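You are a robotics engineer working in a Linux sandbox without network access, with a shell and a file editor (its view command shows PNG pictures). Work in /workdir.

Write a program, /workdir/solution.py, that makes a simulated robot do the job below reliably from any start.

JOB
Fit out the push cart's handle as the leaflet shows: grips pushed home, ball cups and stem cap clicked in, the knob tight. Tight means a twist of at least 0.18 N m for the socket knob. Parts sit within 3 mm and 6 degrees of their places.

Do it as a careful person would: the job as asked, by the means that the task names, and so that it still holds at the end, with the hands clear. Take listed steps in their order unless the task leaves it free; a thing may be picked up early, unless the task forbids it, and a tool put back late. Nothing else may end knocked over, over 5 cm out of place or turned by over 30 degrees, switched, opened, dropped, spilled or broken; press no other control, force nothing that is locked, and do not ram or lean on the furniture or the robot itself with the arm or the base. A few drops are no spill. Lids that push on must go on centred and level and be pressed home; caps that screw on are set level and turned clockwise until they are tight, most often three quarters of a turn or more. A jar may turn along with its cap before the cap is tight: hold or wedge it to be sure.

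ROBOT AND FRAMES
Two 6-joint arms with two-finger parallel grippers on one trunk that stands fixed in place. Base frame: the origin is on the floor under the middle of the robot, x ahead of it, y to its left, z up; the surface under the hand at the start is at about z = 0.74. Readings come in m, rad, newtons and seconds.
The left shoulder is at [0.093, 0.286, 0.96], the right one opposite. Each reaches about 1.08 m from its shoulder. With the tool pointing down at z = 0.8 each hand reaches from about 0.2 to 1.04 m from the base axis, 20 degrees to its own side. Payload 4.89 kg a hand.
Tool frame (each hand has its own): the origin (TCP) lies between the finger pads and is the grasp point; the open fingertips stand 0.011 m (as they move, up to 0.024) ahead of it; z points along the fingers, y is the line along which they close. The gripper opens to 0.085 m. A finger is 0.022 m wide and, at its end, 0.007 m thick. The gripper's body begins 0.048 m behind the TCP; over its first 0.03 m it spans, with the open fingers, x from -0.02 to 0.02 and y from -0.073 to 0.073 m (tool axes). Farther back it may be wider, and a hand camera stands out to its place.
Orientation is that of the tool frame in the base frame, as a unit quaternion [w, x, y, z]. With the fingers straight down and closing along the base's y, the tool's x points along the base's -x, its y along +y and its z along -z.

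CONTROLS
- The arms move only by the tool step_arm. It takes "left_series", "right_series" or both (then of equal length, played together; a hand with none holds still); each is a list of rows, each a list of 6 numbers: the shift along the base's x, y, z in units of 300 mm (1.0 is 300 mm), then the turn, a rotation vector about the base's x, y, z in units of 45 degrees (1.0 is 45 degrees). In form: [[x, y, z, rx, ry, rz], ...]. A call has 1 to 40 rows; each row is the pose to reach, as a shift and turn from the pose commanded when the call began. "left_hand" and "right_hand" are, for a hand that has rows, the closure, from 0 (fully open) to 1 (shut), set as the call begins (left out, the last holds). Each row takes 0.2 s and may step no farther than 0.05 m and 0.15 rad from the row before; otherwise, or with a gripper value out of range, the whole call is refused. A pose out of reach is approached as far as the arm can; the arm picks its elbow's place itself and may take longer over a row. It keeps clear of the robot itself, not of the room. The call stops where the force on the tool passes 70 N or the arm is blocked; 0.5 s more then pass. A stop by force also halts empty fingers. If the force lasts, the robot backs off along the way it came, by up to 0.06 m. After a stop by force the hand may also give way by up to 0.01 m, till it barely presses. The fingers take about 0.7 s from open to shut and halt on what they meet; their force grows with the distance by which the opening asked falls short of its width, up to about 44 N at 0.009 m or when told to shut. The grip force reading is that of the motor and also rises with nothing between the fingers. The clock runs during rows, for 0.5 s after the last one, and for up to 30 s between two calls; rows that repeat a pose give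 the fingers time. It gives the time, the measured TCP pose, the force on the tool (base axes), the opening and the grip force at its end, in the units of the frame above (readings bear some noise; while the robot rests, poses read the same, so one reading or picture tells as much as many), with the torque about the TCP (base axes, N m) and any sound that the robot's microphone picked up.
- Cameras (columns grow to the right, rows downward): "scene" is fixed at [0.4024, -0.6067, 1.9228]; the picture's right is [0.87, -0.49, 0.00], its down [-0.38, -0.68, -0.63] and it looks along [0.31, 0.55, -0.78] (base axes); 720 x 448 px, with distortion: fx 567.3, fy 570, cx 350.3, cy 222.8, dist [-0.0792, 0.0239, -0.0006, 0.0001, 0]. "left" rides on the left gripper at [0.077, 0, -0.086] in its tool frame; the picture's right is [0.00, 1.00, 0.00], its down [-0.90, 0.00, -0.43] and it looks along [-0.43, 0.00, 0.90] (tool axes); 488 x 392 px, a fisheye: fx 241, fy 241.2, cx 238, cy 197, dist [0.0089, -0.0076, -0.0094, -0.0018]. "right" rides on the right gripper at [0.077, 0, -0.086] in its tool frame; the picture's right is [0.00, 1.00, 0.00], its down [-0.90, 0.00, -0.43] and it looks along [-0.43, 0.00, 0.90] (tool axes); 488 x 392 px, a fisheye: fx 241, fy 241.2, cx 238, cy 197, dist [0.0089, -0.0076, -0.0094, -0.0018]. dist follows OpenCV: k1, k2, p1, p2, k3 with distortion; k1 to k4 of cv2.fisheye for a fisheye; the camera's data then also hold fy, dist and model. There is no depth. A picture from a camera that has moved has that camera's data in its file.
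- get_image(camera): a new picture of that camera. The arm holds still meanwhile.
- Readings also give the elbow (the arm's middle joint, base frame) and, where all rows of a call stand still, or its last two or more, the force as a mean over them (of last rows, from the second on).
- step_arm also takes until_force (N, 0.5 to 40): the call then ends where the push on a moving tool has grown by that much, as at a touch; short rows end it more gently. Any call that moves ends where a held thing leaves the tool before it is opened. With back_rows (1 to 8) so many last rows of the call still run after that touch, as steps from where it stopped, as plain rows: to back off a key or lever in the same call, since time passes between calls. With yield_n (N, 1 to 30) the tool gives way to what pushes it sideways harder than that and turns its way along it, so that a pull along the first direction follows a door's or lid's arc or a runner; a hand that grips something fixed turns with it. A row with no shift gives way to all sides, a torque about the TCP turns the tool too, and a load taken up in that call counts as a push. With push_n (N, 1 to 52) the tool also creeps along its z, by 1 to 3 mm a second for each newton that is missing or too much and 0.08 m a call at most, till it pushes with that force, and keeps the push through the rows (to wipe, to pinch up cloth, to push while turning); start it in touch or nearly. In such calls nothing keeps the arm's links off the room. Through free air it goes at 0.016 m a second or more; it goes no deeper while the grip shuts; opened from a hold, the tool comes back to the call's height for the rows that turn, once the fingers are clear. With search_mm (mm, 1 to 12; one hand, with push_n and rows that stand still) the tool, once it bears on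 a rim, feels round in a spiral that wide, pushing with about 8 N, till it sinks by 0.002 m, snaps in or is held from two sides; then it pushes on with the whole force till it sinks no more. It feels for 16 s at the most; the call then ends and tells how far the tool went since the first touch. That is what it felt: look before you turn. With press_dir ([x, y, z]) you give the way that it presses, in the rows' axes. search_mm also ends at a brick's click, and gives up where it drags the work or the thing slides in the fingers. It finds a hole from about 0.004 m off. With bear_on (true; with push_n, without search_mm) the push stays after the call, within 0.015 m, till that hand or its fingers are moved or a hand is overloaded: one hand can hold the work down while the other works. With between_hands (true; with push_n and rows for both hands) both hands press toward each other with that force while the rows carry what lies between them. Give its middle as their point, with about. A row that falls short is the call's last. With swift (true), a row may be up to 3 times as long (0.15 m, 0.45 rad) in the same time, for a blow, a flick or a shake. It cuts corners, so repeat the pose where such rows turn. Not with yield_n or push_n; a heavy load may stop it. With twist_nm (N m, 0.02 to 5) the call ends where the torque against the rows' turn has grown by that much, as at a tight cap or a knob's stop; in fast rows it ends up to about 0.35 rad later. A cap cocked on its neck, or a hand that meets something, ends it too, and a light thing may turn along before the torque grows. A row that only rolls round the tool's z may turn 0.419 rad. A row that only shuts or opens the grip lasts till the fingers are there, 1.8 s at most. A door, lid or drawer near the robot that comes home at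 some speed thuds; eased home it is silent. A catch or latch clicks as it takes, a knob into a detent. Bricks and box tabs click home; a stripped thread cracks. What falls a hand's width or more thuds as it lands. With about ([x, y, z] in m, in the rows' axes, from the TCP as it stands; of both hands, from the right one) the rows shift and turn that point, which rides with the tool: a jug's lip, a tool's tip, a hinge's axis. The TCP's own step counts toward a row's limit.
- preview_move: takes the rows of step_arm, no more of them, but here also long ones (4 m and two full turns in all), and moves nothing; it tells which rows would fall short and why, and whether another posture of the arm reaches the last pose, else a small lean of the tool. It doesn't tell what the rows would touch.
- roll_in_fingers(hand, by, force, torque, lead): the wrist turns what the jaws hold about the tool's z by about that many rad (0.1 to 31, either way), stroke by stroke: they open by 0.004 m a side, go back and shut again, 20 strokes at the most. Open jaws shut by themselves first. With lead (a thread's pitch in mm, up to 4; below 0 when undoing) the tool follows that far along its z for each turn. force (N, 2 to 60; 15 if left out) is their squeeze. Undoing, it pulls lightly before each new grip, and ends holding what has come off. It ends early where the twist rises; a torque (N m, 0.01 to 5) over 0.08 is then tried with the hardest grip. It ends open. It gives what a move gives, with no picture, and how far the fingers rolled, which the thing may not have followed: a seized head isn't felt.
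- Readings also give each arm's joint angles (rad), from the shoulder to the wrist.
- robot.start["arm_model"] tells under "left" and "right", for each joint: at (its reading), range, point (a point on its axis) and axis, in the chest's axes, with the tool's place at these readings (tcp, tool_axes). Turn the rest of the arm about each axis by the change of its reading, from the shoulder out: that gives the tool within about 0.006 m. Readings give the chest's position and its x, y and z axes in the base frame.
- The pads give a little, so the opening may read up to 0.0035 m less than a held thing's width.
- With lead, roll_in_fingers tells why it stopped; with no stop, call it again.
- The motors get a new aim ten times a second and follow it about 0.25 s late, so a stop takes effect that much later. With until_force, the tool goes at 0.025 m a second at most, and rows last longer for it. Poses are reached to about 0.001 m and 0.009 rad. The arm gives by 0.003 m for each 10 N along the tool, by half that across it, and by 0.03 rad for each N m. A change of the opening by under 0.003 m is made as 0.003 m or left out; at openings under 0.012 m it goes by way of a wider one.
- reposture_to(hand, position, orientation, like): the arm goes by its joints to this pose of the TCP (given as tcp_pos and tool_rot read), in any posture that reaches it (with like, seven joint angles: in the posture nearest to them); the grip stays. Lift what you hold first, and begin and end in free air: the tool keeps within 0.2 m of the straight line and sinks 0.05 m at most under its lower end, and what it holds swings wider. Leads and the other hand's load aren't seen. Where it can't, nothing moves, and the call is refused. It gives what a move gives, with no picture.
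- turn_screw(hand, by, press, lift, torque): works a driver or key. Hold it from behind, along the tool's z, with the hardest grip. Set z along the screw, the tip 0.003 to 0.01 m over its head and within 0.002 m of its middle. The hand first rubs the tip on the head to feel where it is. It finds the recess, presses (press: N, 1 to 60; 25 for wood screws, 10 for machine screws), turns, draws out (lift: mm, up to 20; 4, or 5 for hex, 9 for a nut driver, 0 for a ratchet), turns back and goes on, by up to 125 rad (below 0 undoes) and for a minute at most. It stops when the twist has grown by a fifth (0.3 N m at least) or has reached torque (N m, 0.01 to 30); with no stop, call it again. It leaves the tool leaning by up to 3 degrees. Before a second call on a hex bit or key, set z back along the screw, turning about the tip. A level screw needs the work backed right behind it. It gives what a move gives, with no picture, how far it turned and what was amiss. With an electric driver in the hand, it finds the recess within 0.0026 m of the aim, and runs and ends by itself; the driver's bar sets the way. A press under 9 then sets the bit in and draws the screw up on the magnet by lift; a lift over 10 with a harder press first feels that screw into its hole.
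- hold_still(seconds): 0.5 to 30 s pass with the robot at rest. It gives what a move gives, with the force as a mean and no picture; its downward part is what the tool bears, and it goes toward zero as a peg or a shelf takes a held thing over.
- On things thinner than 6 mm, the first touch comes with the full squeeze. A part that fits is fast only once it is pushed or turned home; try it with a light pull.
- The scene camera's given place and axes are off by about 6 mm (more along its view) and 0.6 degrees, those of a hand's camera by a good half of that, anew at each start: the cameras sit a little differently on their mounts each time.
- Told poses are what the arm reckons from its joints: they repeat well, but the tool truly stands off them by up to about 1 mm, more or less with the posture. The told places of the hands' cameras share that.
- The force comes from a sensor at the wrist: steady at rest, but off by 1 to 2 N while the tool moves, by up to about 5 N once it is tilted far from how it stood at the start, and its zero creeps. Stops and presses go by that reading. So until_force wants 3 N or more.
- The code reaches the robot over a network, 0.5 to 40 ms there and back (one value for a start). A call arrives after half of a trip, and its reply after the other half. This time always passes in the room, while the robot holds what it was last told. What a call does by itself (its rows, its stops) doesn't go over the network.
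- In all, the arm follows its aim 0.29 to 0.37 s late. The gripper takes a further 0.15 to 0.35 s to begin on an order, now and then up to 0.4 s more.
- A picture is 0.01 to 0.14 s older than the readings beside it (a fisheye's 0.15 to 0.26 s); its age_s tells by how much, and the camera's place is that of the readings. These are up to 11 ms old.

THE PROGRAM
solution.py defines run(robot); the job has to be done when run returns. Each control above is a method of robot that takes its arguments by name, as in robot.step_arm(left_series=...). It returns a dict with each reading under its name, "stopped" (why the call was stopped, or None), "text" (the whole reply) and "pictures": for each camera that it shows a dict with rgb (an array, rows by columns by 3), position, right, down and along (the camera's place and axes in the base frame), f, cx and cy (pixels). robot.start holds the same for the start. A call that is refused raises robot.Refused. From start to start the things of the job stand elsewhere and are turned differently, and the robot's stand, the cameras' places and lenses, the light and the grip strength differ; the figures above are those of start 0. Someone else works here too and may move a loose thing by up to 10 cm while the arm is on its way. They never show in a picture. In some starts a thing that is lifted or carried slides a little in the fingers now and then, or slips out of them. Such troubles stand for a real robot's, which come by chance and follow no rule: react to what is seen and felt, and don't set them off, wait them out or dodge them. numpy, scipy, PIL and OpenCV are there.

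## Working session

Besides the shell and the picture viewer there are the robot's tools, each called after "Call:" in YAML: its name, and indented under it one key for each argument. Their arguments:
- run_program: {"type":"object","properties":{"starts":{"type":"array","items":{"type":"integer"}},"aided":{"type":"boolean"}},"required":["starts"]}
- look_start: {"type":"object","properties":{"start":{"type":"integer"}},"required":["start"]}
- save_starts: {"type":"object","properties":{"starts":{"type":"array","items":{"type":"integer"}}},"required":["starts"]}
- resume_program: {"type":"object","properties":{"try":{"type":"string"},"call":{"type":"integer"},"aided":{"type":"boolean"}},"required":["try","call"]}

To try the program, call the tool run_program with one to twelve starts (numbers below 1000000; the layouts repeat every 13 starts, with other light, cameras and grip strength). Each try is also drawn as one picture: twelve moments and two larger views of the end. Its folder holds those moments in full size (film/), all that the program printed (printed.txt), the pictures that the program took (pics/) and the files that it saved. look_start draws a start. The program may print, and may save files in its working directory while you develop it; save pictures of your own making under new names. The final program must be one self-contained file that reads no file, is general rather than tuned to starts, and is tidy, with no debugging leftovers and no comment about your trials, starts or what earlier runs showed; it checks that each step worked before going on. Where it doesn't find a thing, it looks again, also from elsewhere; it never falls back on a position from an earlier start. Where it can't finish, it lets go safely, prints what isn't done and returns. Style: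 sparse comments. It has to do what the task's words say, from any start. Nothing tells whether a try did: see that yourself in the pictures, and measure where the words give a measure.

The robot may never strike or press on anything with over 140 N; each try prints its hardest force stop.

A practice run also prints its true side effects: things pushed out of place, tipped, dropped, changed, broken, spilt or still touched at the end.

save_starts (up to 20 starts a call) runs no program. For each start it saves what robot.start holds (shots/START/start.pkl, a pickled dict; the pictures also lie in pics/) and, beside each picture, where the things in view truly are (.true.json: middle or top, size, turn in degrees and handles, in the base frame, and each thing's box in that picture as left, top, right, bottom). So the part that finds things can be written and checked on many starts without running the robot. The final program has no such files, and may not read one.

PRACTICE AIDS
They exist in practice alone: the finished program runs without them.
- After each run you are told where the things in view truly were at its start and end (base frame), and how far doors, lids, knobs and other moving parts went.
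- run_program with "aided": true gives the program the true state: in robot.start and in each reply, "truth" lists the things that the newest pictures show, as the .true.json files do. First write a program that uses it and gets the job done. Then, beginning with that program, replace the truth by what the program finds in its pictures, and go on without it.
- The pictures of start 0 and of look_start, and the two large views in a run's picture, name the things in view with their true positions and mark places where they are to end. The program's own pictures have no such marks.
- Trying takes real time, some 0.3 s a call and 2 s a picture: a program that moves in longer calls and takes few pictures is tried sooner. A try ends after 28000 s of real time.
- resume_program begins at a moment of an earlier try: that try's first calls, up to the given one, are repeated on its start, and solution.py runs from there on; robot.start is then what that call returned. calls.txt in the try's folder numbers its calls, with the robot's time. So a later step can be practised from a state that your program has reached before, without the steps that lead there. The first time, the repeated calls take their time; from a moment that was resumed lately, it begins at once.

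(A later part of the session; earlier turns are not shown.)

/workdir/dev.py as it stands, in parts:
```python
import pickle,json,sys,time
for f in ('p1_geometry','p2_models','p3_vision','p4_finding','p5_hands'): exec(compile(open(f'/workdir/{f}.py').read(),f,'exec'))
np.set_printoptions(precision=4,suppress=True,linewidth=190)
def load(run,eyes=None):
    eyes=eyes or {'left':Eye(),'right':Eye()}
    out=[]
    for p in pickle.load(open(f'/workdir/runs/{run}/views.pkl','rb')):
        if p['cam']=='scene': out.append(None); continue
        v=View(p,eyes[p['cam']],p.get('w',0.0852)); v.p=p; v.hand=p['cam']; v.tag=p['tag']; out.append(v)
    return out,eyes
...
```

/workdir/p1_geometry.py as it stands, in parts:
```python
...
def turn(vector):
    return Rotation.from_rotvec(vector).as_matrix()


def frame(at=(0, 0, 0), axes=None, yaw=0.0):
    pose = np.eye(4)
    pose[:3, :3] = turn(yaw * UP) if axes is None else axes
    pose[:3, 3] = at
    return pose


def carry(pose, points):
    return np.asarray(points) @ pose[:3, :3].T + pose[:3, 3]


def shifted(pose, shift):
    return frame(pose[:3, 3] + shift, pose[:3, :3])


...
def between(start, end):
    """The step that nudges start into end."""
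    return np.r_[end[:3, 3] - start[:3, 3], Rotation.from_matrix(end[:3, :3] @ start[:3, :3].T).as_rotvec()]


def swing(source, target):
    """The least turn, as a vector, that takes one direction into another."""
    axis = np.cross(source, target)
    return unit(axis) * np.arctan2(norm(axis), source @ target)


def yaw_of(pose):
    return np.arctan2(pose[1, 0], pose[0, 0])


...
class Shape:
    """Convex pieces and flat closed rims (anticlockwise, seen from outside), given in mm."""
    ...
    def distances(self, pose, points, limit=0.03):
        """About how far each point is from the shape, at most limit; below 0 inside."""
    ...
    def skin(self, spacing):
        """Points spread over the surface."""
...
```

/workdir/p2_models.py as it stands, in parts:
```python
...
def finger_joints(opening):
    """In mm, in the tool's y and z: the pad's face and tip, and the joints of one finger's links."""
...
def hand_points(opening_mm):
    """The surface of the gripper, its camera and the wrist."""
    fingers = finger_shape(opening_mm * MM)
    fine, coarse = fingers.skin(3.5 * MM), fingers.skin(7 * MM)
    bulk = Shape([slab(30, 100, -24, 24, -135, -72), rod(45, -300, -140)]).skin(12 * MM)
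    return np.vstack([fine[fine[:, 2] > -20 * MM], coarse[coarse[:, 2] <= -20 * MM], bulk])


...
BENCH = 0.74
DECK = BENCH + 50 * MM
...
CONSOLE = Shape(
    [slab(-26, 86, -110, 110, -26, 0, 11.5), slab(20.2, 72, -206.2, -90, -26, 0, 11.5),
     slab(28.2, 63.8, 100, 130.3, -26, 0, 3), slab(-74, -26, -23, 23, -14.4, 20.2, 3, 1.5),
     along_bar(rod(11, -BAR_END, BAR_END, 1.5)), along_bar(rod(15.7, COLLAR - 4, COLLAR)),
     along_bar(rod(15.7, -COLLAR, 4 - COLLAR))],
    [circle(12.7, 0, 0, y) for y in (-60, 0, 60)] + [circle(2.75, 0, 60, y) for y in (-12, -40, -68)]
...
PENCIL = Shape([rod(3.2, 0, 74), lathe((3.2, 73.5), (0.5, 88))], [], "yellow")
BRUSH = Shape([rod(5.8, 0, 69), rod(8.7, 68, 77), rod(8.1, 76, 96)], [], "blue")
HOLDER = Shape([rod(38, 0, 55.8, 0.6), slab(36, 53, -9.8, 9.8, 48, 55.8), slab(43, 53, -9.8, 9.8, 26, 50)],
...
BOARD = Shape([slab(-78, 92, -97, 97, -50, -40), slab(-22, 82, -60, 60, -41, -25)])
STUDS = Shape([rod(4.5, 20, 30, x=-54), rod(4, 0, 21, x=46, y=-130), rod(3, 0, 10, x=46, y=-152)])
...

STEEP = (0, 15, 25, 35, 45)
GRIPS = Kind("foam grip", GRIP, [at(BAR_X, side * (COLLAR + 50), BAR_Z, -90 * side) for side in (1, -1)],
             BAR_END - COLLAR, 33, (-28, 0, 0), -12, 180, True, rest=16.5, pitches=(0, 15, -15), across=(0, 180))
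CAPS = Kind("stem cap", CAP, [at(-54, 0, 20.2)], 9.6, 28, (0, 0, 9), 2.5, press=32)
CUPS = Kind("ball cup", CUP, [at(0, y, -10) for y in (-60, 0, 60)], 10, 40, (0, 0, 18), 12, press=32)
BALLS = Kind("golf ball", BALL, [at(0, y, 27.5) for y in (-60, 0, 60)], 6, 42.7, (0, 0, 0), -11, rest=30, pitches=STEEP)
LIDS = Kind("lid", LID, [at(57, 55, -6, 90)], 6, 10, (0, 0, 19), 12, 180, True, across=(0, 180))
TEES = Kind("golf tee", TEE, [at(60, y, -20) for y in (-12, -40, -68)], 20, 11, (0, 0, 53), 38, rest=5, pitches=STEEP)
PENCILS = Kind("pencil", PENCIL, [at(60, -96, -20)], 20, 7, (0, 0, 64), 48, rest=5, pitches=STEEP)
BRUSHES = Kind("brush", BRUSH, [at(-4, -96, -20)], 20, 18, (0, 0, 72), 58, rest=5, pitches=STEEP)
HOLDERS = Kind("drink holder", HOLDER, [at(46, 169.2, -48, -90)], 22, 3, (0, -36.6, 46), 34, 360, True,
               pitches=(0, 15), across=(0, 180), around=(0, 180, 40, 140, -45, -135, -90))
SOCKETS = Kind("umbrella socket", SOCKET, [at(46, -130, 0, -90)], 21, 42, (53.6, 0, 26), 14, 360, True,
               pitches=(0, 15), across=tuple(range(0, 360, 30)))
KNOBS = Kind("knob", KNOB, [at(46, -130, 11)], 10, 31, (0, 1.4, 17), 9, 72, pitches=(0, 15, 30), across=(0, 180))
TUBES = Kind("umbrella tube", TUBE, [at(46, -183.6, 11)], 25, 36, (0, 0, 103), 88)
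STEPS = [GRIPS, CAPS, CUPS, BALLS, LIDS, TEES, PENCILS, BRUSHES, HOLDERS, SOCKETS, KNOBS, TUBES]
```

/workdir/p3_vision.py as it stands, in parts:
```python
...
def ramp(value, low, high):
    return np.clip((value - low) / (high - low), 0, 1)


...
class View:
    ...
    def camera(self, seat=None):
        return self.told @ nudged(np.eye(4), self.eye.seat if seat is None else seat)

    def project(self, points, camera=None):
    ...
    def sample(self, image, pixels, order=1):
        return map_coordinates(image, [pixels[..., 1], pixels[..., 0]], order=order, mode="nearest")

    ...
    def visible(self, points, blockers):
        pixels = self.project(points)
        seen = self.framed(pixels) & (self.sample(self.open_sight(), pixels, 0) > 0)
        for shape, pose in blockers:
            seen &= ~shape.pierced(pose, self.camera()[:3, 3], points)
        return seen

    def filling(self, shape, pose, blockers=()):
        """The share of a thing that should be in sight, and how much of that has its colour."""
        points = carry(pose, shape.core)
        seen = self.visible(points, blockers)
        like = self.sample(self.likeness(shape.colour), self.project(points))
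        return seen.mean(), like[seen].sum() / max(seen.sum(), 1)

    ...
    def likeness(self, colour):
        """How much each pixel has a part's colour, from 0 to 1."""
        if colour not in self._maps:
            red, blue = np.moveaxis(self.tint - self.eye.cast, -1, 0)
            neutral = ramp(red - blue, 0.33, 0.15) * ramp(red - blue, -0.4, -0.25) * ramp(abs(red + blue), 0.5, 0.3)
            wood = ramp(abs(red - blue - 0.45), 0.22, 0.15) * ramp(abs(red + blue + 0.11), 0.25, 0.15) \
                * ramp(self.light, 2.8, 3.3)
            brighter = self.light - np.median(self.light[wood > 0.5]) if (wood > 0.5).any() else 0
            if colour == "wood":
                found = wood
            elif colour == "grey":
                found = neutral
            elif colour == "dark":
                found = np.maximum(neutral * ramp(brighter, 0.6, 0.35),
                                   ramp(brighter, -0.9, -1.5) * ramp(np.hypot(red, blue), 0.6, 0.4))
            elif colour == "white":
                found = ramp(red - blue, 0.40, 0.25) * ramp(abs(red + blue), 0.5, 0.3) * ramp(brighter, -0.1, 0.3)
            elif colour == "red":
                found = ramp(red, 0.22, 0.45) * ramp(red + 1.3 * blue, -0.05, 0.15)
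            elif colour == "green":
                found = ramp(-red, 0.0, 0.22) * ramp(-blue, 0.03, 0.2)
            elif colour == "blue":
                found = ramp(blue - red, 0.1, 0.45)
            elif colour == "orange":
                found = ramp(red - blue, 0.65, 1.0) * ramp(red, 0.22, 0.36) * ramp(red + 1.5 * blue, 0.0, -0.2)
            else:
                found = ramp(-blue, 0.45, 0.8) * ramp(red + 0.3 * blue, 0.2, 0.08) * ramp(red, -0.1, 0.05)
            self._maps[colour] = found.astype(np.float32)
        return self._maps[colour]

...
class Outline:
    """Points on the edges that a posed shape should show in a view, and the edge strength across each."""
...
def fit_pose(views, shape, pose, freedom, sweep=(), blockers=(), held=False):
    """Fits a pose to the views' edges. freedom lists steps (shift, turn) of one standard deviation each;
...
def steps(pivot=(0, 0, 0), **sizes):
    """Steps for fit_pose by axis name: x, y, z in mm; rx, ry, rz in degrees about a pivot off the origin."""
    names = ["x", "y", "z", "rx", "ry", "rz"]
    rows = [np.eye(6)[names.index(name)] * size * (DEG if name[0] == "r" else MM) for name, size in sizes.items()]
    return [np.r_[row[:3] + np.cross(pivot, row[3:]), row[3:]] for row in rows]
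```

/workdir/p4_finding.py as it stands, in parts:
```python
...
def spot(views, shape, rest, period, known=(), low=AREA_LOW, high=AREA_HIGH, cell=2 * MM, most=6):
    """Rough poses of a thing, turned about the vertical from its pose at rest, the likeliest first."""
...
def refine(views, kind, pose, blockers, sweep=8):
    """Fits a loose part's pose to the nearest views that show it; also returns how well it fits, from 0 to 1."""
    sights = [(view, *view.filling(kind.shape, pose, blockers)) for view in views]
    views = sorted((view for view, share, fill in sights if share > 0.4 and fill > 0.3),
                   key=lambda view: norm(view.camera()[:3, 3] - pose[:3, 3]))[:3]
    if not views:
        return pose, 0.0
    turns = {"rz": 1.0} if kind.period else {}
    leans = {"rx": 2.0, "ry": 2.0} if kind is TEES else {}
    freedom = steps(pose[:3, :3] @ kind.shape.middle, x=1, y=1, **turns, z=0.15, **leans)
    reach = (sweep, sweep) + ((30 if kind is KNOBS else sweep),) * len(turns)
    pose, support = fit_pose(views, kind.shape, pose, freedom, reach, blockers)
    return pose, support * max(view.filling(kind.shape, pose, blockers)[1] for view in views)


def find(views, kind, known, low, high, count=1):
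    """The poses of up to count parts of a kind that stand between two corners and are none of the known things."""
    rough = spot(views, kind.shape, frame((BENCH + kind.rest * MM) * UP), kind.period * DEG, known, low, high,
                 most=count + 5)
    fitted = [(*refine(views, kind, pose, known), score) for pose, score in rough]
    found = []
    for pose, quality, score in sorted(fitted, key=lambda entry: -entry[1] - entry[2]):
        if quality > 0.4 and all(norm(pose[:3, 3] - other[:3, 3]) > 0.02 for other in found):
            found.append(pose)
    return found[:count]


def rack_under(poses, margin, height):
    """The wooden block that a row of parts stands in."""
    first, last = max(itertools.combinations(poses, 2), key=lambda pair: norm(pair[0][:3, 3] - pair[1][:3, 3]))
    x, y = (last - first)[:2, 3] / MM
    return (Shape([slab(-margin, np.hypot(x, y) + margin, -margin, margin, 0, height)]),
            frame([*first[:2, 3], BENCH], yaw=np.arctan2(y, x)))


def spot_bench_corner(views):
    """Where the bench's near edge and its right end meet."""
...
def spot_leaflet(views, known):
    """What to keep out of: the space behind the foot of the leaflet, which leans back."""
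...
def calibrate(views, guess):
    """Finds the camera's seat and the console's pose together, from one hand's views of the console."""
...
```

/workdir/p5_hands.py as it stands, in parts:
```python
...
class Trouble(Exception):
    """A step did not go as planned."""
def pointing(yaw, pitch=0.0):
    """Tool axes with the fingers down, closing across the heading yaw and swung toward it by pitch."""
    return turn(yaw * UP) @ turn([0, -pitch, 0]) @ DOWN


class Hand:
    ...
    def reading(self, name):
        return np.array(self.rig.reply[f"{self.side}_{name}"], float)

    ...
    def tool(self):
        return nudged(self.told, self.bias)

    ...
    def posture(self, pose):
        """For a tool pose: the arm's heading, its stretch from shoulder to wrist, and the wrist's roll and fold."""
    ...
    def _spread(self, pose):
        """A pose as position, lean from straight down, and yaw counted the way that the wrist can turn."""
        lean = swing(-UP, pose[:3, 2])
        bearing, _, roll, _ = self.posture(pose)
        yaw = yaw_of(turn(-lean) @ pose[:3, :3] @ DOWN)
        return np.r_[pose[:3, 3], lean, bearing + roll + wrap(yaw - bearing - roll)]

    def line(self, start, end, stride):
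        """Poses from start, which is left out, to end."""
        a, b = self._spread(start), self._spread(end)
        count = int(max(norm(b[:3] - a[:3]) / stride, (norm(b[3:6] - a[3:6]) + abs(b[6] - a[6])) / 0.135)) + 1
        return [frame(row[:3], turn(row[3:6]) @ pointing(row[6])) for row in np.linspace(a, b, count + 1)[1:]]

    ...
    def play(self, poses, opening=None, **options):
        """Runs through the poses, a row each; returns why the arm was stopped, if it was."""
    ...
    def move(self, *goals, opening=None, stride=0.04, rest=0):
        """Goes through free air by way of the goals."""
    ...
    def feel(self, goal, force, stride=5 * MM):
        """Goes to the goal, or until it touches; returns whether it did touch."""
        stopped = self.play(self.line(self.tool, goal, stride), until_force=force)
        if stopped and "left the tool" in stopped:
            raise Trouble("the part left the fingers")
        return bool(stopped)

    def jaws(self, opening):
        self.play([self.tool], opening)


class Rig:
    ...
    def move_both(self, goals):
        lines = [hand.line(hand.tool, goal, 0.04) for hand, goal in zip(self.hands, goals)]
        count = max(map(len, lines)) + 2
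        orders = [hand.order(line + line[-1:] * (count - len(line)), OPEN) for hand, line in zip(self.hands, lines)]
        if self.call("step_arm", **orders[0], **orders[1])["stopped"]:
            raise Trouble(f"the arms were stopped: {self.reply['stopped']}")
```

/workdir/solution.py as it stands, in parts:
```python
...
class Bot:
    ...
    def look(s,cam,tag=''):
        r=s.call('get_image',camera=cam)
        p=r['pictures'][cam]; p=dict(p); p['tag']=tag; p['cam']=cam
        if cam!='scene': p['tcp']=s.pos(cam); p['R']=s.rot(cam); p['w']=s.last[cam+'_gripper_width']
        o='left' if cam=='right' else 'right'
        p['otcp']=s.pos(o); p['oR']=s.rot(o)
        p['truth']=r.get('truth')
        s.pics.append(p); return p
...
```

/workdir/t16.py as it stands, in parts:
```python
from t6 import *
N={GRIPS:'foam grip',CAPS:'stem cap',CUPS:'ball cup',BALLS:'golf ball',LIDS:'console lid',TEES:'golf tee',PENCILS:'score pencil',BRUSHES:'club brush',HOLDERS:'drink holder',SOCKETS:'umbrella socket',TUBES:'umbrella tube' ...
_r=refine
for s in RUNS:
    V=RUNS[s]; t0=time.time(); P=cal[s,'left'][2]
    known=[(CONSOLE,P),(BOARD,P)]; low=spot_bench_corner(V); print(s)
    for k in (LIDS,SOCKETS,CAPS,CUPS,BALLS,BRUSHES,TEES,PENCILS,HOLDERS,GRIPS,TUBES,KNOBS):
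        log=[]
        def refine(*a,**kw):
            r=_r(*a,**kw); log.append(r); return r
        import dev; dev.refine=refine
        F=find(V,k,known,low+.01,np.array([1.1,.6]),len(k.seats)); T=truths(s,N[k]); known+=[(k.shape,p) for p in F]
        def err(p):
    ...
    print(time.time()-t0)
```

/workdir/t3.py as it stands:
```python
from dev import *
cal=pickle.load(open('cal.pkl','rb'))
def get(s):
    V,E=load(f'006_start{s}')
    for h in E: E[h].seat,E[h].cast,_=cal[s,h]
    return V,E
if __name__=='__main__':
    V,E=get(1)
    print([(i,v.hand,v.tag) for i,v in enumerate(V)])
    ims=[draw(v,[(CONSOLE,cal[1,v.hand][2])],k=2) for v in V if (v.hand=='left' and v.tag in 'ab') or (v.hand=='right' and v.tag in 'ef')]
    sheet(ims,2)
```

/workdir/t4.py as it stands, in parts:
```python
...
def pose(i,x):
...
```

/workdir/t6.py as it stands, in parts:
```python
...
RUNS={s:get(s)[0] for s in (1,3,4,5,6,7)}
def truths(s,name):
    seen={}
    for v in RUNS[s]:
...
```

```bash
cd /workdir && python3 - <<'EOF'
s=open('p3_vision.py').read()
s=s.replace('found = ramp(red - blue, 0.65, 1.0) * ramp(red, 0.22, 0.36) * ramp(red + 1.5 * blue, 0.0, -0.2)','found = ramp(red - blue, 0.8, 1.1) * ramp(red + 0.35 * blue, 0.0, 0.12) * ramp(red + 1.1 * blue, 0.0, -0.15)')
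open('p3_vision.py','w').write(s)
s=open('p4_finding.py').read()
s=s.replace('''    sights = [(view, *view.filling(kind.shape, pose, blockers)) for view in views]
    views = sorted((view for view, share, fill in sights if share > 0.4 and fill > 0.3),
                   key=lambda view: norm(view.camera()[:3, 3] - pose[:3, 3]))[:3]
''','''    views = sorted((view for view in views if view.filling(kind.shape, pose, blockers)[0] > 0.4),
                   key=lambda view: norm(view.camera()[:3, 3] - pose[:3, 3]))[:3]
    if kind.rest == PEG_FOOT and pose[2, 2] > 0.9:
        blockers = [*blockers, (SUNK, frame([*pose[:2, 3], BENCH]))]
''').replace('support * max(view.filling(kind.shape, pose, blockers)[1] for view in views)','support * np.median([view.filling(kind.shape, pose, blockers)[1] for view in views])')
s=s.replace('if quality > 0.4 and all(','if quality > 0.3 and quality + score > 0.8 and all(')
open('p4_finding.py','w').write(s)
s=open('p2_models.py').read()
s=s.replace('rest=5','rest=PEG_FOOT').replace('STEEP = (0, 15, 25, 35, 45)','STEEP = (0, 15, 25, 35, 45)\nPEG_FOOT = 5\nSUNK = Shape([rod(30, 0, 19)])')
open('p2_models.py','w').write(s)
EOF
python3 t16.py | grep -E "^[0-9]$|brush|tee|pencil|tube|knob"
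```

```text
1
   brush 0.71*1.6!
   golf tee 0.94*0.9! 0.91*0.6! 0.91*1.7! 0.21(0.96,-0.31)
   pencil 0.86*0.8!
   umbrella tube 0.74*1.3! 0.22(0.76,-0.21) 0.30(0.61,-0.21)
   knob 0.84(0.76,-0.21)! 0.23(1.02,0.04) 0.22(1.00,-0.04) 0.22(1.06,0.14) 0.27(1.09,0.29)
3
   brush 0.34*1.4 0.25(1.00,-0.13)
   golf tee 0.88*1.2! 0.90*1.0! 0.83*1.4!
   pencil 0.81*2.0! 0.42(0.90,-0.22)
   umbrella tube 0.37(0.62,-0.27)! 0.27(0.62,-0.20) 0.25(0.85,0.09) 0.20(0.98,0.60)
   knob 0.74(0.78,-0.07)! 0.33(0.64,-0.24) 0.34(1.00,0.11) 0.39(1.02,-0.03) 0.30(1.03,-0.01) 0.28(0.99,-0.21)
4
   brush 0.43*1.4! 0.21(1.03,-0.06) 0.24(1.03,-0.08)
   golf tee 0.82*1.2! 0.87*1.8! 0.85*1.3!
   pencil 0.86*1.2!
   umbrella tube 0.61*1.6!
   knob 0.84(0.64,-0.10)! 0.31(1.01,-0.05) 0.36(1.07,0.19) 0.38(1.04,0.06) 0.21(1.00,-0.13) 0.37(1.06,0.09)
5
   brush 0.61*1.0! 0.26(1.03,0.14) 0.25(1.04,0.11)
   golf tee 0.86*0.5! 0.83*0.6! 0.84*0.3!
   pencil 0.87*0.6!
   umbrella tube 0.57*0.4! 0.22(0.62,-0.20) 0.25(1.07,0.08)
   knob 0.76(0.74,-0.21)! 0.27(1.02,0.15) 0.27(1.02,0.06) 0.43(1.06,0.39) 0.23(1.03,0.25)
6
   brush 0.68*0.5! 0.24(1.08,-0.09)
   golf tee 0.95*1.8! 0.84*1.6! 0.92*1.4!
   pencil 0.80*0.9!
   umbrella tube 0.59*1.4! 0.29(0.61,-0.21)
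   knob 0.94(0.72,-0.11)! 0.34(1.06,-0.08) 0.37(1.07,0.02) 0.37(1.05,0.15) 0.27(1.07,-0.02) 0.32(1.08,-0.16)
7
   brush 0.35*1.5 0.20(1.07,0.04)
   golf tee 0.83*1.0! 0.92*0.6! 0.89*0.7!
   pencil 0.81*0.8!
   umbrella tube 0.51*0.7! 0.21(0.62,-0.20) 0.27(1.08,0.26) 0.24(0.98,0.60)
   knob 0.82(0.67,-0.21)! 0.33(1.06,0.07) 0.29(1.07,-0.01) 0.23(1.04,0.17) 0.30(1.05,0.15) 0.32(1.07,0.22)
```

```bash
cd /workdir && cat > t17.py <<'EOF'
from t6 import *
for s in RUNS:
    V=RUNS[s]
    for t in truths(s,'club brush'):
        for v in V:
            if v.hand=='right' and norm(v.camera()[:3,3]-t['centre'])<.32:
                p,sup=fit_pose([v],BRUSH,frame([*t['centre'][:2],.745]),steps(x=1,y=1),(4,4),[(SUNK,frame([*t['centre'][:2],.74]))])
                q=carry(p,[[0,0,.04]])
                if v.visible(q,[])[0]: print(s,v.tag,np.array([v.sample(v.tint[...,c],v.project(q))[0]-v.eye.cast[c] for c in (0,1)]),round(sup,2),np.round(v.filling(BRUSH,p,[(SUNK,frame([*t['centre'][:2],.74]))]),2))
EOF
python3 t17.py
```

```text
1 a [-0.3088  0.4778] 0.88 [0.72 0.48]
1 g [-0.3658  0.5372] 1.0 [0.72 0.69]
3 a [-0.1896  0.4528] 0.93 [0.72 0.42]
3 e [-0.3225  0.543 ] 0.97 [0.63 0.66]
3 f [-0.2969  0.5632] 0.85 [0.72 0.39]
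3 g [-0.3604  0.5525] 0.84 [0.72 0.62]
3 h [-0.3696  0.5476] 0.96 [0.72 0.63]
4 a [-0.1503  0.3787] 0.92 [0.72 0.32]
4 e [-0.3778  0.5511] 0.98 [0.72 0.61]
4 f [-0.3307  0.5165] 0.9 [0.72 0.46]
4 g [-0.3674  0.5379] 0.96 [0.72 0.64]
4 h [-0.3463  0.5331] 0.96 [0.72 0.68]
5 a [-0.278   0.4384] 0.9 [0.72 0.58]
5 f [-0.3444  0.5131] 0.93 [0.72 0.55]
5 g [-0.3605  0.5304] 0.98 [0.72 0.72]
6 a [-0.0927  0.3787] 0.92 [0.72 0.35]
6 e [-0.3743  0.5639] 1.0 [0.72 0.7 ]
6 g [-0.3762  0.5576] 0.93 [0.72 0.7 ]
6 h [-0.3548  0.5361] 0.98 [0.72 0.71]
7 a [-0.0247  0.2919] 0.97 [0.72 0.14]
7 f [-0.2444  0.4919] 0.87 [0.72 0.37]
7 g [-0.3476  0.5414] 0.93 [0.72 0.58]
7 h [-0.3365  0.5253] 0.97 [0.42 0.56]
```

```bash
cd /workdir && python3 - <<'EOF'
s=open('p3_vision.py').read()
s=s.replace('ramp(blue - red, 0.1, 0.45)','ramp(blue - red, 0.1, 0.38)')
open('p3_vision.py','w').write(s)
s=open('p2_models.py').read()
s=s.replace('Shape([rod(5.8, 0, 69), rod(8.7','Shape([rod(5.8, 0, 52), rod(5.8, 51, 69), rod(8.7')
open('p2_models.py','w').write(s)
EOF
cat > p6_plan.py <<'EOF'


# ---------------------------------------------------------------- planning

ROOMY, TIGHT = 7 * MM, 1.5 * MM


@dataclass(eq=False)
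class Part:
    kind: Kind
    pose: np.ndarray
    seated: bool = False


@dataclass
class Plan:
    hand: Hand
    grasp: np.ndarray        # the tool in the part's frame
    spin: np.ndarray         # relabels the part's pose by one of its symmetries
    goal: np.ndarray
    opening: float
    room: float
    cost: float


def clearance(points, poses, things, limit=0.015):
    """The least gap between the points, carried by each of the poses, and the things."""
    least = limit
    extent = norm(points, axis=1).max()
    for pose in poses:
        world = carry(pose, points)
        low, high = world.min(0) - limit, world.max(0) + limit
        for shape, place in things:
            middle = carry(place, shape.middle)
            if norm(middle - np.clip(middle, low, high)) < shape.radius:
                least = min(least, shape.distances(place, world, limit).min())
    return least


def hand_room(poses, opening, things):
    points = hand_points(round(opening / MM))
    floor = min(carry(pose, points)[:, 2].min() for pose in poses) - BENCH
    return min(clearance(points, poses, things), floor + ROOMY - TIGHT)


def raised(pose, *heights):
    return [shifted(pose, height * MM * UP) for height in heights]


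def spins(period):
    return [frame(yaw=angle * DEG) for angle in range(0, 360, period or 15)]


def grasps(kind):
    """The tool's poses in a part's frame, each with a cost."""
    ahead = finger_joints(kind.width * MM)[1]
    for pitch, across, around in itertools.product(kind.pitches, kind.across, kind.around):
        axes = pointing(across * DEG, pitch * DEG)
        beyond = (kind.hold[2] - kind.tip - 11 * abs(np.sin(pitch * DEG))) / np.cos(pitch * DEG)
        grasp = frame(yaw=around * DEG) @ frame((kind.hold + (beyond - ahead) * axes[:, 2]) * MM, axes)
        cost = abs(pitch) / 30 + 0.05 * kind.around.index(around)
        yield grasp, cost + (0.6 * abs(np.cos(across * DEG)) if kind is SOCKETS else 0)


def way_out(kind, seat):
    return -seat[:3, 0] if kind is GRIPS else UP


def best_of(hand, options, room_of):
    """Of pairs of a label and a tool pose, the one that the hand reaches most easily and with room to spare."""
    ranked = []
    for label, pose in options:
        if all(map(hand.reaches, raised(pose, 0, 70))):
            _, stretch, roll, _ = hand.posture(pose)
            ranked.append((0.25 * abs(roll) + 10 * max(stretch - 0.76, 0), label, pose))
    best = (np.inf, None, -np.inf)
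    for cost, label, pose in sorted(ranked, key=lambda entry: entry[0]):
        if cost < best[0]:
            room = room_of(label, pose)
            cost += 300 * max(ROOMY - room, 0)
            if room > TIGHT and cost < best[0]:
                best = (cost, label, room)
    return best


def plan_move(hands, part, goals, things, seating):
    """The best way to take a part to a goal, which is given for each hand; None if there is none."""
    kind, best = part.kind, None
    width = kind.width * MM
    for grasp, cost in sorted(grasps(kind), key=lambda entry: entry[1]):
        for hand in hands:
            goal = goals[hand]
            if best and best.cost <= cost:
                return best

            def room_to_take(label, pose):
                return hand_room(raised(pose, 0, 12, 25, 45), label[1], things) - (label[1] < width + 0.01) * MM

            def room_to_put(seat, pose):
                way = way_out(kind, seat) * MM
                lane = [shifted(pose, way * out) for out in np.arange(0, kind.entry + 20, 15)] if seating else [pose]
                return hand_room(lane + raised(lane[-1], 20, 45) + raised(pose, 20), width + 6 * MM, things)

            takes = [((spin, width + spare * MM), part.pose @ spin @ grasp)
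                     for spin in spins(kind.period) for spare in (16, 8)]
            take_cost, take, take_room = best_of(hand, takes, room_to_take)
            if take is None:
                continue
            turns = [np.eye(4)] if kind.keyed and seating else spins(0)
            put_cost, seat, put_room = best_of(hand, [(goal @ spin, goal @ spin @ grasp) for spin in turns], room_to_put)
            total = cost + take_cost + put_cost
            if seat is not None and (best is None or total < best.cost):
                best = Plan(hand, grasp, take[0], seat, take[1], min(take_room, put_room), total)
    return best
EOF
cat > p7_job.py <<'EOF'


# ---------------------------------------------------------------- the job

FAR_CORNER = np.array([1.12, 0.6])
SEARCH_ORDER = [BALLS, LIDS, SOCKETS, CAPS, CUPS, BRUSHES, TEES, PENCILS, HOLDERS, GRIPS, TUBES, KNOBS]


def vantage(x, y, z, yaw=0, pitch=0):
    return frame([x, y, z], pointing(yaw * DEG, pitch * DEG))


class Job:
    def __init__(self, robot):
        self.rig = Rig(robot)
        self.hands = self.rig.hands
        self.parts, self.fixtures, self.console = [], [], {}
        self.corner = AREA_LOW

    def things(self, hand=None, but=(), loose=True):
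        console = self.console[hand or self.hands[0]]
        return [(shape, console) for shape in (CONSOLE, BOARD, STUDS)] + self.fixtures + [
            (part.kind.shape, part.pose) for part in self.parts if part not in but and (loose or part.seated)]

    # ------------------------------------------------------------ looking

    def survey(self):
        left, right = self.hands
        self.rig.move_both([vantage(0.8, 0.4, 0.97), vantage(0.8, -0.16, 0.97)])
        views = [left.look(), right.look()]
        rough = spot(views, CONSOLE, frame(DECK * UP), 2 * np.pi, cell=4 * MM, most=1)
        if not rough:
            raise Trouble("the console was not found")
        console = rough[0][0]
        close = {left: [vantage(0.03, 0.04, 0.11), vantage(0.03, 0.03, 0.1, -80), vantage(0.07, 0.03, 0.1, -10, 28),
                        vantage(-0.01, 0.11, 0.1, 70)],
                 right: [vantage(0.025, -0.075, 0.11, 10), vantage(0.01, -0.065, 0.11, 90),
                         vantage(0.07, -0.07, 0.11, 25, 28), vantage(-0.01, -0.15, 0.11, -50)]}
        wide = {left: [vantage(0.92, 0.42, 0.92, 0, 20), vantage(0.72, 0.38, 0.93)],
                right: [vantage(0.92, -0.24, 0.93, 0, 25), vantage(0.72, -0.25, 0.95, -20)]}
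        for near, far in ((left, right), (right, left)):
            own = []
            for pose, other in itertools.zip_longest(close[near], wide[far]):
                goals = {near: console @ pose, far: far.tool if other is None else other}
                self.rig.move_both([goals[left], goals[right]])
                own.append(near.look())
                views += own[-1:] + ([] if other is None else [far.look()])
            self.console[near], error = calibrate(own, console)
            log("calibration", near.side, self.console[near][:3, 3], error, near.eye.seat)
            if error > 0.4:
                raise Trouble("the console was not seen clearly")
        self.corner = spot_bench_corner(views)
        for kind in SEARCH_ORDER:
            known = [thing for thing in self.things() if thing not in self.fixtures] if False else self.things()
            self.parts += [Part(kind, pose) for pose in find(views, kind, known, self.corner, FAR_CORNER, len(kind.seats))]
        leaflet = spot_leaflet(views, self.things())
        for kinds, margin, height in (([BALLS], 24, 12), ([BRUSHES, TEES, PENCILS], 21, 20)):
            row = [part.pose for part in self.parts if part.kind in kinds]
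            self.fixtures += [rack_under(row, margin, height)] if len(row) > 1 else []
        self.fixtures += leaflet
        for part in self.parts:
            log(part.kind.name, part.pose[:3, 3], round(yaw_of(part.pose) / DEG))

    def sighted(self, hand, part):
        """Looks at a loose part from where the hand is and corrects its pose; returns whether it is there."""
        view = hand.look()
        others = self.things(hand, [part])
        pose, quality = refine([view], part.kind, part.pose, others, 5)
        log("sighted", part.kind.name, between(part.pose, pose) * 1e3, round(quality, 2))
        show(view, [(part.kind.shape, pose)], "take")
        if quality > 0.35:
            part.pose = pose
            return True
        near = part.pose[:2, 3]
        found = find([view], part.kind, others, np.maximum(near - 0.13, self.corner), near + 0.13)
        part.pose = found[0] if found else part.pose
        log("moved", found)
        return False

    # ------------------------------------------------------------ moving

    def travel(self, hand, goal, opening=None, rest=2):
        """Up, across and down to the goal, no higher than it takes to clear everything."""
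        for other in self.hands:
            if other is not hand and norm(between(other.tool, other.home)[:3]) > 0.02:
                self._travel(other, other.home, None, 0)
        self._travel(hand, goal, opening, rest)

    def _travel(self, hand, goal, opening, rest):
        start = hand.tool
        points = hand_points(round(max(hand.width, opening or 0) / MM))[::2]
        if hand.part:
            points = np.vstack([points, carry(hand.held, hand.part.kind.shape.skin(4 * MM))])
        things = self.things(hand, [hand.part])
        for height in np.arange(max(min(start[2, 3], goal[2, 3]), 0.8), 1.03, 0.015):
            up, over = (shifted(pose, max(height - pose[2, 3], 0) * UP) for pose in (start, goal))
            if clearance(points, [up] + hand.line(up, over, 0.02), things) > 0.012:
                break
        hand.move(up, over, goal, opening=opening, stride=0.03 if hand.part else 0.045, rest=rest)

    def take(self, part, plan):
        hand, kind = plan.hand, part.kind
        for _ in range(3):
            before = part.pose
            grasp = upright(part) @ plan.spin @ plan.grasp
            top = carry(part.pose, kind.shape.points)[:, 2].max()
            self.travel(hand, shifted(grasp, max(top + 0.036 - grasp[2, 3], 0.03) * UP), plan.opening)
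            if not self.sighted(hand, part):
                raise Trouble(f"the {kind.name} is not where it was")
            if norm(between(before, part.pose)[:3]) < 6 * MM:
                break
        grasp = upright(part) @ plan.spin @ plan.grasp
        hand.move(shifted(grasp, (hand.tool[2, 3] - grasp[2, 3] - 0.006) * UP))
        if hand.feel(grasp, 6, 0.01):
            hand.move(shifted(hand.tool, 0.04 * UP))
            raise Trouble(f"the fingers met something beside the {kind.name}")
        hand.jaws(kind.width * MM - 0.005 if kind is GRIPS else 0)
        log("grasp miss", between(hand.tool, grasp) * 1e3, hand.width)
        if abs(hand.width - kind.width * MM) > (6 if kind is GRIPS else 3.5) * MM:
            hand.jaws(plan.opening)
            hand.move(shifted(hand.tool, 0.05 * UP))
            raise Trouble(f"the {kind.name} was not caught")
        hand.part, hand.held = part, inv(hand.tool) @ part.pose @ plan.spin
        contact = carry(hand.held, carry(plan.grasp, [0, 0, 0]))
        hand.held[1, 3] -= (inv(hand.tool) @ grasp)[1, 3]
        hand.move(shifted(hand.tool, 0.024 * UP), stride=0.012)

    def aim(self, hand, plan, goal):
        """Looks at the held part over its goal; returns the goal as this picture has it."""
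        part, kind = hand.part, hand.part.kind
        view = hand.look()
        others = self.things(hand, [part])
        pivot = carry(hand.held, kind.hold * np.array(MM)) - hand.held[:3, 3]
        pivot = carry(hand.held, carry(plan.grasp, [0, 0, 0.012])) - hand.held[:3, 3]
        freedom = steps(pivot, x=1, z=1, ry=1.5, y=0.5, rx=0.4, **({"rz": 0.5} if kind.period else {}))
        held, support = fit_pose([view], kind.shape, hand.held, freedom, (5, 5, 5), others, held=True)
        share, fill = view.filling(kind.shape, view.tool @ held, others)
        log("held", between(hand.held, held) * 1e3, np.round([support, share, fill], 2))
        if fill < 0.35 or support < 0.25:
            show(view, [(kind.shape, view.tool @ held)], "lost")
            raise Trouble(f"the {kind.name} is no longer in the fingers")
        hand.held = held
        console = self.console[hand]
        seen, support = fit_pose([view], CONSOLE, console, steps(x=0.7, y=0.7, z=0.2), (2, 2),
                                 others[3:] + [(kind.shape, view.tool @ held)])
        log("console", between(console, seen) * 1e3, round(support, 2))
        show(view, [(kind.shape, view.tool @ held), (CONSOLE, seen)], "aim")
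        return seen @ inv(console) @ goal if support > 0.4 else goal

    def line_up(self, hand, pose):
        hand.move(pose, stride=0.01, rest=1)
        for _ in range(2):
            miss = carry(hand.tool, hand.held[:3, 3]) - carry(pose, hand.held[:3, 3])
            log("line up", miss * 1e3, between(hand.tool, pose)[3:] * 1e3)
            if norm(miss) < 0.5 * MM:
                break
            hand.move(pose)

    def let_go(self, hand, rise=0.045):
        part = hand.part
        part.pose = hand.tool @ hand.held
        hand.part = None
        hand.jaws(part.kind.width * MM + 6 * MM)
        hand.move(*raised(hand.tool, 15, rise / MM), stride=0.02, rest=2)

    def insert(self, hand, plan):
        part, kind = hand.part, hand.part.kind
        way = way_out(kind, plan.goal)
        self.travel(hand, shifted(plan.goal, way * (kind.entry + 10) * MM) @ inv(hand.held))
        goal = self.aim(hand, plan, plan.goal)
        home = goal @ inv(hand.held)

        def left():
            return (hand.tool[:3, 3] - home[:3, 3]) @ way

        self.line_up(hand, shifted(home, way * (kind.entry + 2.5) * MM))
        touched = hand.feel(shifted(home, -way * (3 if kind.rest != PEG_FOOT else 12) * MM), 25 if kind is GRIPS else 4)
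        log("first touch", touched, left() * 1e3, between(hand.tool, home) * 1e3)
        if left() > (kind.entry - 2.5) * MM and kind is not KNOBS:
            hand.play([hand.tool] * 2, push_n=10, search_mm=4, press_dir=(-way).tolist())
            log("searched", left() * 1e3, between(hand.tool, home) * 1e3)
        if kind.press:
            hand.feel(shifted(hand.tool, -way * (left() + 0.012)), kind.press)
            log("pressed", left() * 1e3)
        if kind is KNOBS:
            hand.play([frame(hand.tool[:3, 3], turn(-a * DEG * UP) @ hand.tool[:3, :3]) for a in range(8, 49, 8)],
                      push_n=6, twist_nm=0.25)
            log("turned", left() * 1e3)
        push = hand.reading("ft_force") @ way
        if push > 6:
            hand.move(shifted(hand.tool, way * (push - 2) * 0.3 * MM))
            log("eased", left() * 1e3)
        self.let_go(hand)
        view = hand.look()
        pose, support = fit_pose([view], kind.shape, part.pose, steps(x=1, y=1, z=1, rx=1, ry=1), (3, 3, 3), self.things(hand, [part]))
        log("seated", between(goal, pose) * 1e3, round(support, 2))
        show(view, [(kind.shape, pose)], "done")
        part.seated = True

    def fit(self, kind, seat):
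        for attempt in range(3):
            try:
                loose = sorted((part for part in self.parts if part.kind is kind and not part.seated),
                               key=lambda part: -part.pose[1, 3] * (np.sign(seat[1, 3]) if kind is GRIPS else 1))
                goals = {hand: self.console[hand] @ seat for hand in self.hands}
                for part in loose:
                    plan = plan_move(self.hands, part, goals, self.things(but=[part]), True)
                    if plan:
                        break
                else:
                    return log("NO PLAN", kind.name)
                log("=====", kind.name, plan.hand.side, round(plan.room * 1e3, 1), round(plan.cost, 2))
                self.take(part, plan)
                self.insert(plan.hand, plan)
                return
            except Trouble as trouble:
                log("TROUBLE", trouble)
                for hand in self.hands:
                    if hand.part:
                        self.let_go(hand)
                        return


def upright(part):
    """A standing part's pose without its lean, about the place where it is held."""
    hold = np.array(part.kind.hold) * MM
    axes = turn(swing(part.pose[:3, 2], UP)) @ part.pose[:3, :3]
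    return frame(carry(part.pose, hold) - axes @ hold, axes)


def run(robot):
    job = begin(Job, robot)
    for kind in STEPS:
        for seat in kind.seats:
            if wanted(job, kind, seat):
                job.fit(kind, seat)
EOF
cat > hooks.py <<'EOF'


# ---- development hooks
import pickle, time, os
np.set_printoptions(precision=2,suppress=True,linewidth=170)
_n=[0]; _k=[0]
def log(*a): print('   >',*[np.round(x,4).tolist() if isinstance(x,np.ndarray) and abs(x).max()<2 and x.size==3 else x for x in a],flush=True)
_call=Rig.call
_KNOWN=('tcp_pos','tool_rot','ft_force','wrist_torque','gripper_width','finger_force','joint angles','elbow','chest','time_s','joints allow','mean force')
_RIG=[]
def _logged(self,name,**a):
    r=_call(self,name,**a); _n[0]+=1
    if name=='get_image':
        print(_n[0],'look',a['camera'])
        _VIEWS.append(dict(r['pictures'][a['camera']],cam=a['camera'],tag=str(_n[0]),w=r[a['camera']+'_gripper_width'],truth=r.get('truth')))
        return r
    h='left' if 'left_series' in a or a.get('hand')=='left' else 'right'
    o={k:(np.round(v,2).tolist() if not isinstance(v,str) else v) for k,v in a.items() if 'series' not in k}
    print(_n[0],name[:4],h[0],len(a.get(h+'_series',[])),o or '','t',r['time_s'],r[h+'_tcp_pos'],'F',r[h+'_ft_force'],'M',r[h+'_wrist_torque'],'w',r[h+'_gripper_width'],r[h+'_finger_force'])
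    for l in r['text'].split('\n'):
        if not any(x in l.split(':')[0] for x in _KNOWN): print('   |',l[:260].replace("the force on the tool changed by as much as was asked; the commanded pose now lies on the row's line, as far along as the tool got",'touch'))
    return r
Rig.call=_logged
_VIEWS=[]
def show(v,items,tag,k=2):
    im=cv2.resize(np.ascontiguousarray(v.rgb[:,:,::-1]),None,fx=k,fy=k,interpolation=cv2.INTER_CUBIC)
    im=(255*(np.clip(im,0,255)/255)**.7).astype(np.uint8)
    for shape,pose in items:
        L=Outline(v,shape,pose,spacing=3)
        for q,o in zip(L.pixels,L.outer):
            q=((q+.5)*k-.5).round().astype(int); im[q[1]:q[1]+2,q[0]:q[0]+2]=(255,0,255) if o else (0,255,255)
    cv2.imwrite(f'd{_n[0]:03d}_{tag}.jpg',im[::-1,::-1])
def _dump(job):
    st=dict(parts=[(p.kind.name,p.pose,p.seated) for p in job.parts],fixtures=[([s.points[i]/MM for i in s.pieces],p) for s,p in job.fixtures],
        console=[job.console[h] for h in job.hands],eyes=[(h.eye.seat,h.eye.cast,h.bias,h.base) for h in job.hands],corner=job.corner,n=_n[0],extra=getattr(job,'extra',None))
    pickle.dump(st,open(f'state{_n[0]:03d}.pkl','wb'))
    for v in _VIEWS: v['rgb']=np.asarray(v['rgb'],np.uint8)
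    pickle.dump(_VIEWS,open('views.pkl','wb'))
def begin(Job,robot):
    if RESUME is None:
        job=Job(robot); job.survey(); return job
    st=pickle.loads(RESUME); _n[0]=st['n']
    if 'arm_model' not in robot.start: robot.start['arm_model']={s:{'point':[[.06,y,0]]} for s,y in (('left',.42),('right',-.42))}
    job=Job(robot); K={k.name:k for k in STEPS}
    job.parts=[Part(K[n],p,s) for n,p,s in st['parts']]; job.fixtures=[(Shape(a),p) for a,p in st['fixtures']]; job.corner=st['corner']
    for h,c,e in zip(job.hands,st['console'],st['eyes']): job.console[h]=c; h.eye.seat,h.eye.cast,h.bias,h.base=e
    return job
def wanted(job,kind,seat):
    if ONLY and not any(o in kind.name for o in ONLY): return False
    g=job.console[job.hands[0]]@seat
    if any(p.kind is kind and p.seated and norm(p.pose[:2,3]-g[:2,3])<.012 for p in job.parts): return False
    _dump(job); print('STATE',_n[0],kind.name); return True
EOF
cat > build.py <<'EOF'
import sys
# usage: build.py [only,kinds|-] [state.pkl]
src=''.join(open(f'/workdir/{f}.py').read() for f in ('p1_geometry','p2_models','p3_vision','p4_finding','p5_hands','p6_plan','p7_job','hooks'))
only=sys.argv[1].split(',') if len(sys.argv)>1 and sys.argv[1]!='-' else []
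src+=f"ONLY={only!r}\nRESUME={open(sys.argv[2],'rb').read() if len(sys.argv)>2 else None!r}\n"
open('/workdir/solution.py','w').write(src)
EOF
sed -i "s/'p5_hands')/'p5_hands','p6_plan','p7_job')/" dev.py
cat > t18.py <<'EOF'
from t6 import *
import dev
dev.log=lambda *a:None
class R: start=pickle.load(open('shots/0/start.pkl','rb'))
for s in RUNS:
    V=RUNS[s]; job=Job(R); print(s)
    for h in job.hands: job.console[h]=cal[s,h.side][2]
    low=spot_bench_corner(V)
    for k in SEARCH_ORDER: job.parts+=[Part(k,p) for p in find(V,k,job.things(),low,FAR_CORNER,len(k.seats))]
    L=spot_leaflet(V,job.things())
    for kinds,m,hh in (([BALLS],24,12),([BRUSHES,TEES,PENCILS],21,20)): job.fixtures+=[rack_under([p.pose for p in job.parts if p.kind in kinds],m,hh)]
    job.fixtures+=L
    pickle.dump(dict(parts=[(p.kind.name,p.pose,p.seated) for p in job.parts],fixtures=[([q.points[i]/MM for i in q.pieces],p) for q,p in job.fixtures],console=[job.console[h] for h in job.hands],corner=low),open(f'v/world{s}.pkl','wb'))
    for kind in STEPS:
        for seat in kind.seats:
            t=time.time()
            loose=sorted((p for p in job.parts if p.kind is kind and not p.seated),key=lambda p:-p.pose[1,3]*(np.sign(seat[1,3]) if kind is GRIPS else 1))
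            if not loose: print('  missing',kind.name); continue
            for part in loose:
                plan=plan_move(job.hands,part,{h:job.console[h]@seat for h in job.hands},job.things(but=[part]),True)
                if plan: break
            if plan:
                a=part.pose@plan.spin@plan.grasp; b=plan.goal@plan.grasp
                print('  ',kind.name,plan.hand.side,'room %.1f cost %.2f pitch %.0f yaw %.0f -> %.0f open %.0f  %.1fs'%(plan.room*1e3,plan.cost,np.arccos(-a[2,2])/DEG,plan.hand._spread(a)[6]/DEG,plan.hand._spread(b)[6]/DEG,plan.opening*1e3,time.time()-t))
            else: print('   NO PLAN',kind.name,part.pose[:2,3],time.time()-t)
            part.pose=job.console[job.hands[0]]@seat; part.seated=True
EOF
time python3 t18.py > v/o.txt; head -40 v/o.txt; grep -E "^[0-9]|NO|missing|room [0-4]\." v/o.txt
```

```text
1
   foam grip left room 1.5 cost 2.86 pitch 15 yaw -99 -> -90 open 41  0.6s
   NO PLAN foam grip [ 0.6644 -0.0383] 0.22432994842529297
   stem cap left room 3.0 cost 1.21 pitch 0 yaw 0 -> -15 open 44  1.0s
   ball cup left room 2.9 cost 1.26 pitch 0 yaw 15 -> -15 open 56  0.9s
   ball cup left room 2.7 cost 1.32 pitch 0 yaw 15 -> -15 open 56  0.5s
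   ball cup left room 2.9 cost 2.54 pitch 0 yaw -45 -> -0 open 56  0.9s
   golf ball left room 7.4 cost 0.19 pitch 0 yaw 45 -> -30 open 59  0.3s
   golf ball left room 2.7 cost 2.09 pitch 15 yaw 60 -> -30 open 59  0.9s
   golf ball left room 8.5 cost 0.18 pitch 0 yaw 15 -> -45 open 59  0.0s
   lid left room 6.0 cost 1.00 pitch nan yaw 91 -> -90 open 26  0.3s
   golf tee right room 7.2 cost 0.94 pitch 15 yaw 15 -> 30 open 19  0.5s
   golf tee right room 6.9 cost 1.10 pitch 15 yaw 15 -> 75 open 19  0.2s
   golf tee right room 8.0 cost 1.17 pitch 15 yaw 60 -> 75 open 27  0.4s
   pencil right room 7.7 cost 0.81 pitch 15 yaw -0 -> 75 open 23  0.3s
   brush right room 8.3 cost 1.14 pitch 25 yaw 15 -> 75 open 34  0.2s
   drink holder left room 15.0 cost 0.38 pitch 0 yaw 0 -> -0 open 19  0.2s
   umbrella socket right room 6.9 cost 0.89 pitch 0 yaw 40 -> 60 open 58  0.4s
   knob right room 8.9 cost 0.66 pitch 0 yaw 38 -> 90 open 47  0.7s
   umbrella tube right room 15.0 cost 0.16 pitch 0 yaw 15 -> 15 open 52  0.3s
3
   foam grip left room 8.5 cost 0.69 pitch 0 yaw -87 -> -90 open 49  0.2s
   foam grip right room 7.3 cost 0.55 pitch nan yaw 78 -> 90 open 49  0.2s
   stem cap left room 3.0 cost 1.23 pitch 0 yaw -15 -> -15 open 44  0.8s
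   ball cup left room 2.9 cost 1.31 pitch 0 yaw 30 -> -15 open 48  0.5s
   ball cup left room 2.7 cost 1.31 pitch 0 yaw 15 -> -15 open 56  0.5s
   ball cup left room 2.9 cost 1.30 pitch 0 yaw 0 -> 0 open 56  0.5s
   golf ball left room 8.3 cost 0.78 pitch 15 yaw -30 -> -15 open 59  0.0s
   golf ball left room 3.4 cost 2.16 pitch 25 yaw -30 -> -30 open 59  0.6s
   golf ball left room 8.9 cost 1.17 pitch 25 yaw 0 -> -45 open 59  0.1s
   lid left room 6.0 cost 0.98 pitch 0 yaw 91 -> -90 open 26  0.0s
   golf tee right room 9.0 cost 0.91 pitch 15 yaw 45 -> 30 open 27  0.2s
   golf tee right room 8.1 cost 1.18 pitch 15 yaw 45 -> 75 open 27  0.4s
   golf tee right room 7.5 cost 1.12 pitch 13 yaw -45 -> 75 open 19  0.4s
   pencil right room 7.8 cost 0.81 pitch 15 yaw 0 -> 75 open 23  0.1s
   brush right room 6.2 cost 1.01 pitch 15 yaw 15 -> 75 open 34  0.3s
   drink holder left room 15.0 cost 0.44 pitch 0 yaw -15 -> 0 open 19  0.1s
   umbrella socket right room 9.5 cost 0.87 pitch 0 yaw 40 -> 60 open 58  0.2s
   knob right room 1.7 cost 2.96 pitch 15 yaw 148 -> 75 open 47  0.9s
   umbrella tube right room 15.0 cost 0.14 pitch 0 yaw -0 -> 15 open 52  0.0s
1
   foam grip left room 1.5 cost 2.86 pitch 15 yaw -99 -> -90 open 41  0.6s
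   NO PLAN foam grip [ 0.6644 -0.0383] 0.22432994842529297
   stem cap left room 3.0 cost 1.21 pitch 0 yaw 0 -> -15 open 44  1.0s
   ball cup left room 2.9 cost 1.26 pitch 0 yaw 15 -> -15 open 56  0.9s
   ball cup left room 2.7 cost 1.32 pitch 0 yaw 15 -> -15 open 56  0.5s
   ball cup left room 2.9 cost 2.54 pitch 0 yaw -45 -> -0 open 56  0.9s
   golf ball left room 2.7 cost 2.09 pitch 15 yaw 60 -> -30 open 59  0.9s
3
   stem cap left room 3.0 cost 1.23 pitch 0 yaw -15 -> -15 open 44  0.8s
   ball cup left room 2.9 cost 1.31 pitch 0 yaw 30 -> -15 open 48  0.5s
   ball cup left room 2.7 cost 1.31 pitch 0 yaw 15 -> -15 open 56  0.5s
   ball cup left room 2.9 cost 1.30 pitch 0 yaw 0 -> 0 open 56  0.5s
   golf ball left room 3.4 cost 2.16 pitch 25 yaw -30 -> -30 open 59  0.6s
   knob right room 1.7 cost 2.96 pitch 15 yaw 148 -> 75 open 47  0.9s
4
   NO PLAN foam grip [0.69   0.1509] 0.23035931587219238
   stem cap left room 3.0 cost 1.25 pitch 0 yaw 15 -> -15 open 36  0.7s
   ball cup left room 2.9 cost 1.28 pitch 0 yaw 15 -> -15 open 56  0.5s
   ball cup left room 2.7 cost 1.32 pitch 0 yaw 15 -> -15 open 56  0.5s
   ball cup left room 2.9 cost 1.29 pitch 0 yaw 0 -> -0 open 56  0.5s
   golf ball left room 2.7 cost 2.05 pitch 15 yaw 45 -> -30 open 59  0.8s
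   umbrella socket right room 3.7 cost 1.07 pitch nan yaw 10 -> -0 open 58  0.2s
5
   stem cap left room 3.0 cost 1.20 pitch 0 yaw 0 -> -15 open 44  0.7s
   ball cup left room 2.9 cost 1.26 pitch 0 yaw 15 -> -15 open 56  0.5s
   ball cup left room 2.7 cost 1.33 pitch 0 yaw 15 -> -15 open 48  0.6s
   ball cup left room 2.9 cost 1.31 pitch 0 yaw 0 -> -0 open 56  0.5s
   golf ball left room 2.7 cost 2.09 pitch 15 yaw -45 -> -30 open 59  1.1s
   umbrella socket right room 4.2 cost 0.95 pitch 0 yaw 17 -> 0 open 58  0.1s
6
   foam grip right room 3.8 cost 1.96 pitch 15 yaw 77 -> 90 open 41  0.4s
   stem cap left room 3.0 cost 1.21 pitch 0 yaw 0 -> -15 open 44  0.7s
   ball cup left room 2.9 cost 1.26 pitch 0 yaw 15 -> -15 open 56  0.5s
   ball cup left room 2.7 cost 1.32 pitch 0 yaw 0 -> -15 open 56  0.7s
   ball cup left room 2.9 cost 1.66 pitch 0 yaw 0 -> 0 open 56  0.5s
   golf ball left room 2.7 cost 2.04 pitch 15 yaw -30 -> -30 open 59  1.0s
7
   NO PLAN foam grip [ 0.6952 -0.0597] 0.37485289573669434
   NO PLAN foam grip [0.6402 0.1418] 0.24262690544128418
   stem cap left room 3.0 cost 1.20 pitch 0 yaw 0 -> -15 open 44  0.7s
   ball cup left room 2.9 cost 1.26 pitch 0 yaw 15 -> -15 open 56  0.5s
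   ball cup left room 2.7 cost 1.32 pitch 0 yaw 15 -> -15 open 48  0.5s
   ball cup left room 2.9 cost 1.31 pitch 0 yaw 0 -> 0 open 56  0.6s
   golf ball left room 2.7 cost 2.03 pitch 15 yaw 45 -> -30 open 59  1.0s/workdir/t18.py:24: RuntimeWarning: invalid value encountered in arccos
  print('  ',kind.name,plan.hand.side,'room %.1f cost %.2f pitch %.0f yaw %.0f -> %.0f open %.0f  %.1fs'%(plan.room*1e3,plan.cost,np.arccos(-a[2,2])/DEG,plan.hand._spread(a)[6]/DEG,plan.hand._spread(b)[6]/DEG,plan.opening*1e3,time.time()-t))

real	1m39.620s
user	1m49.369s
sys	0m2.165s
```

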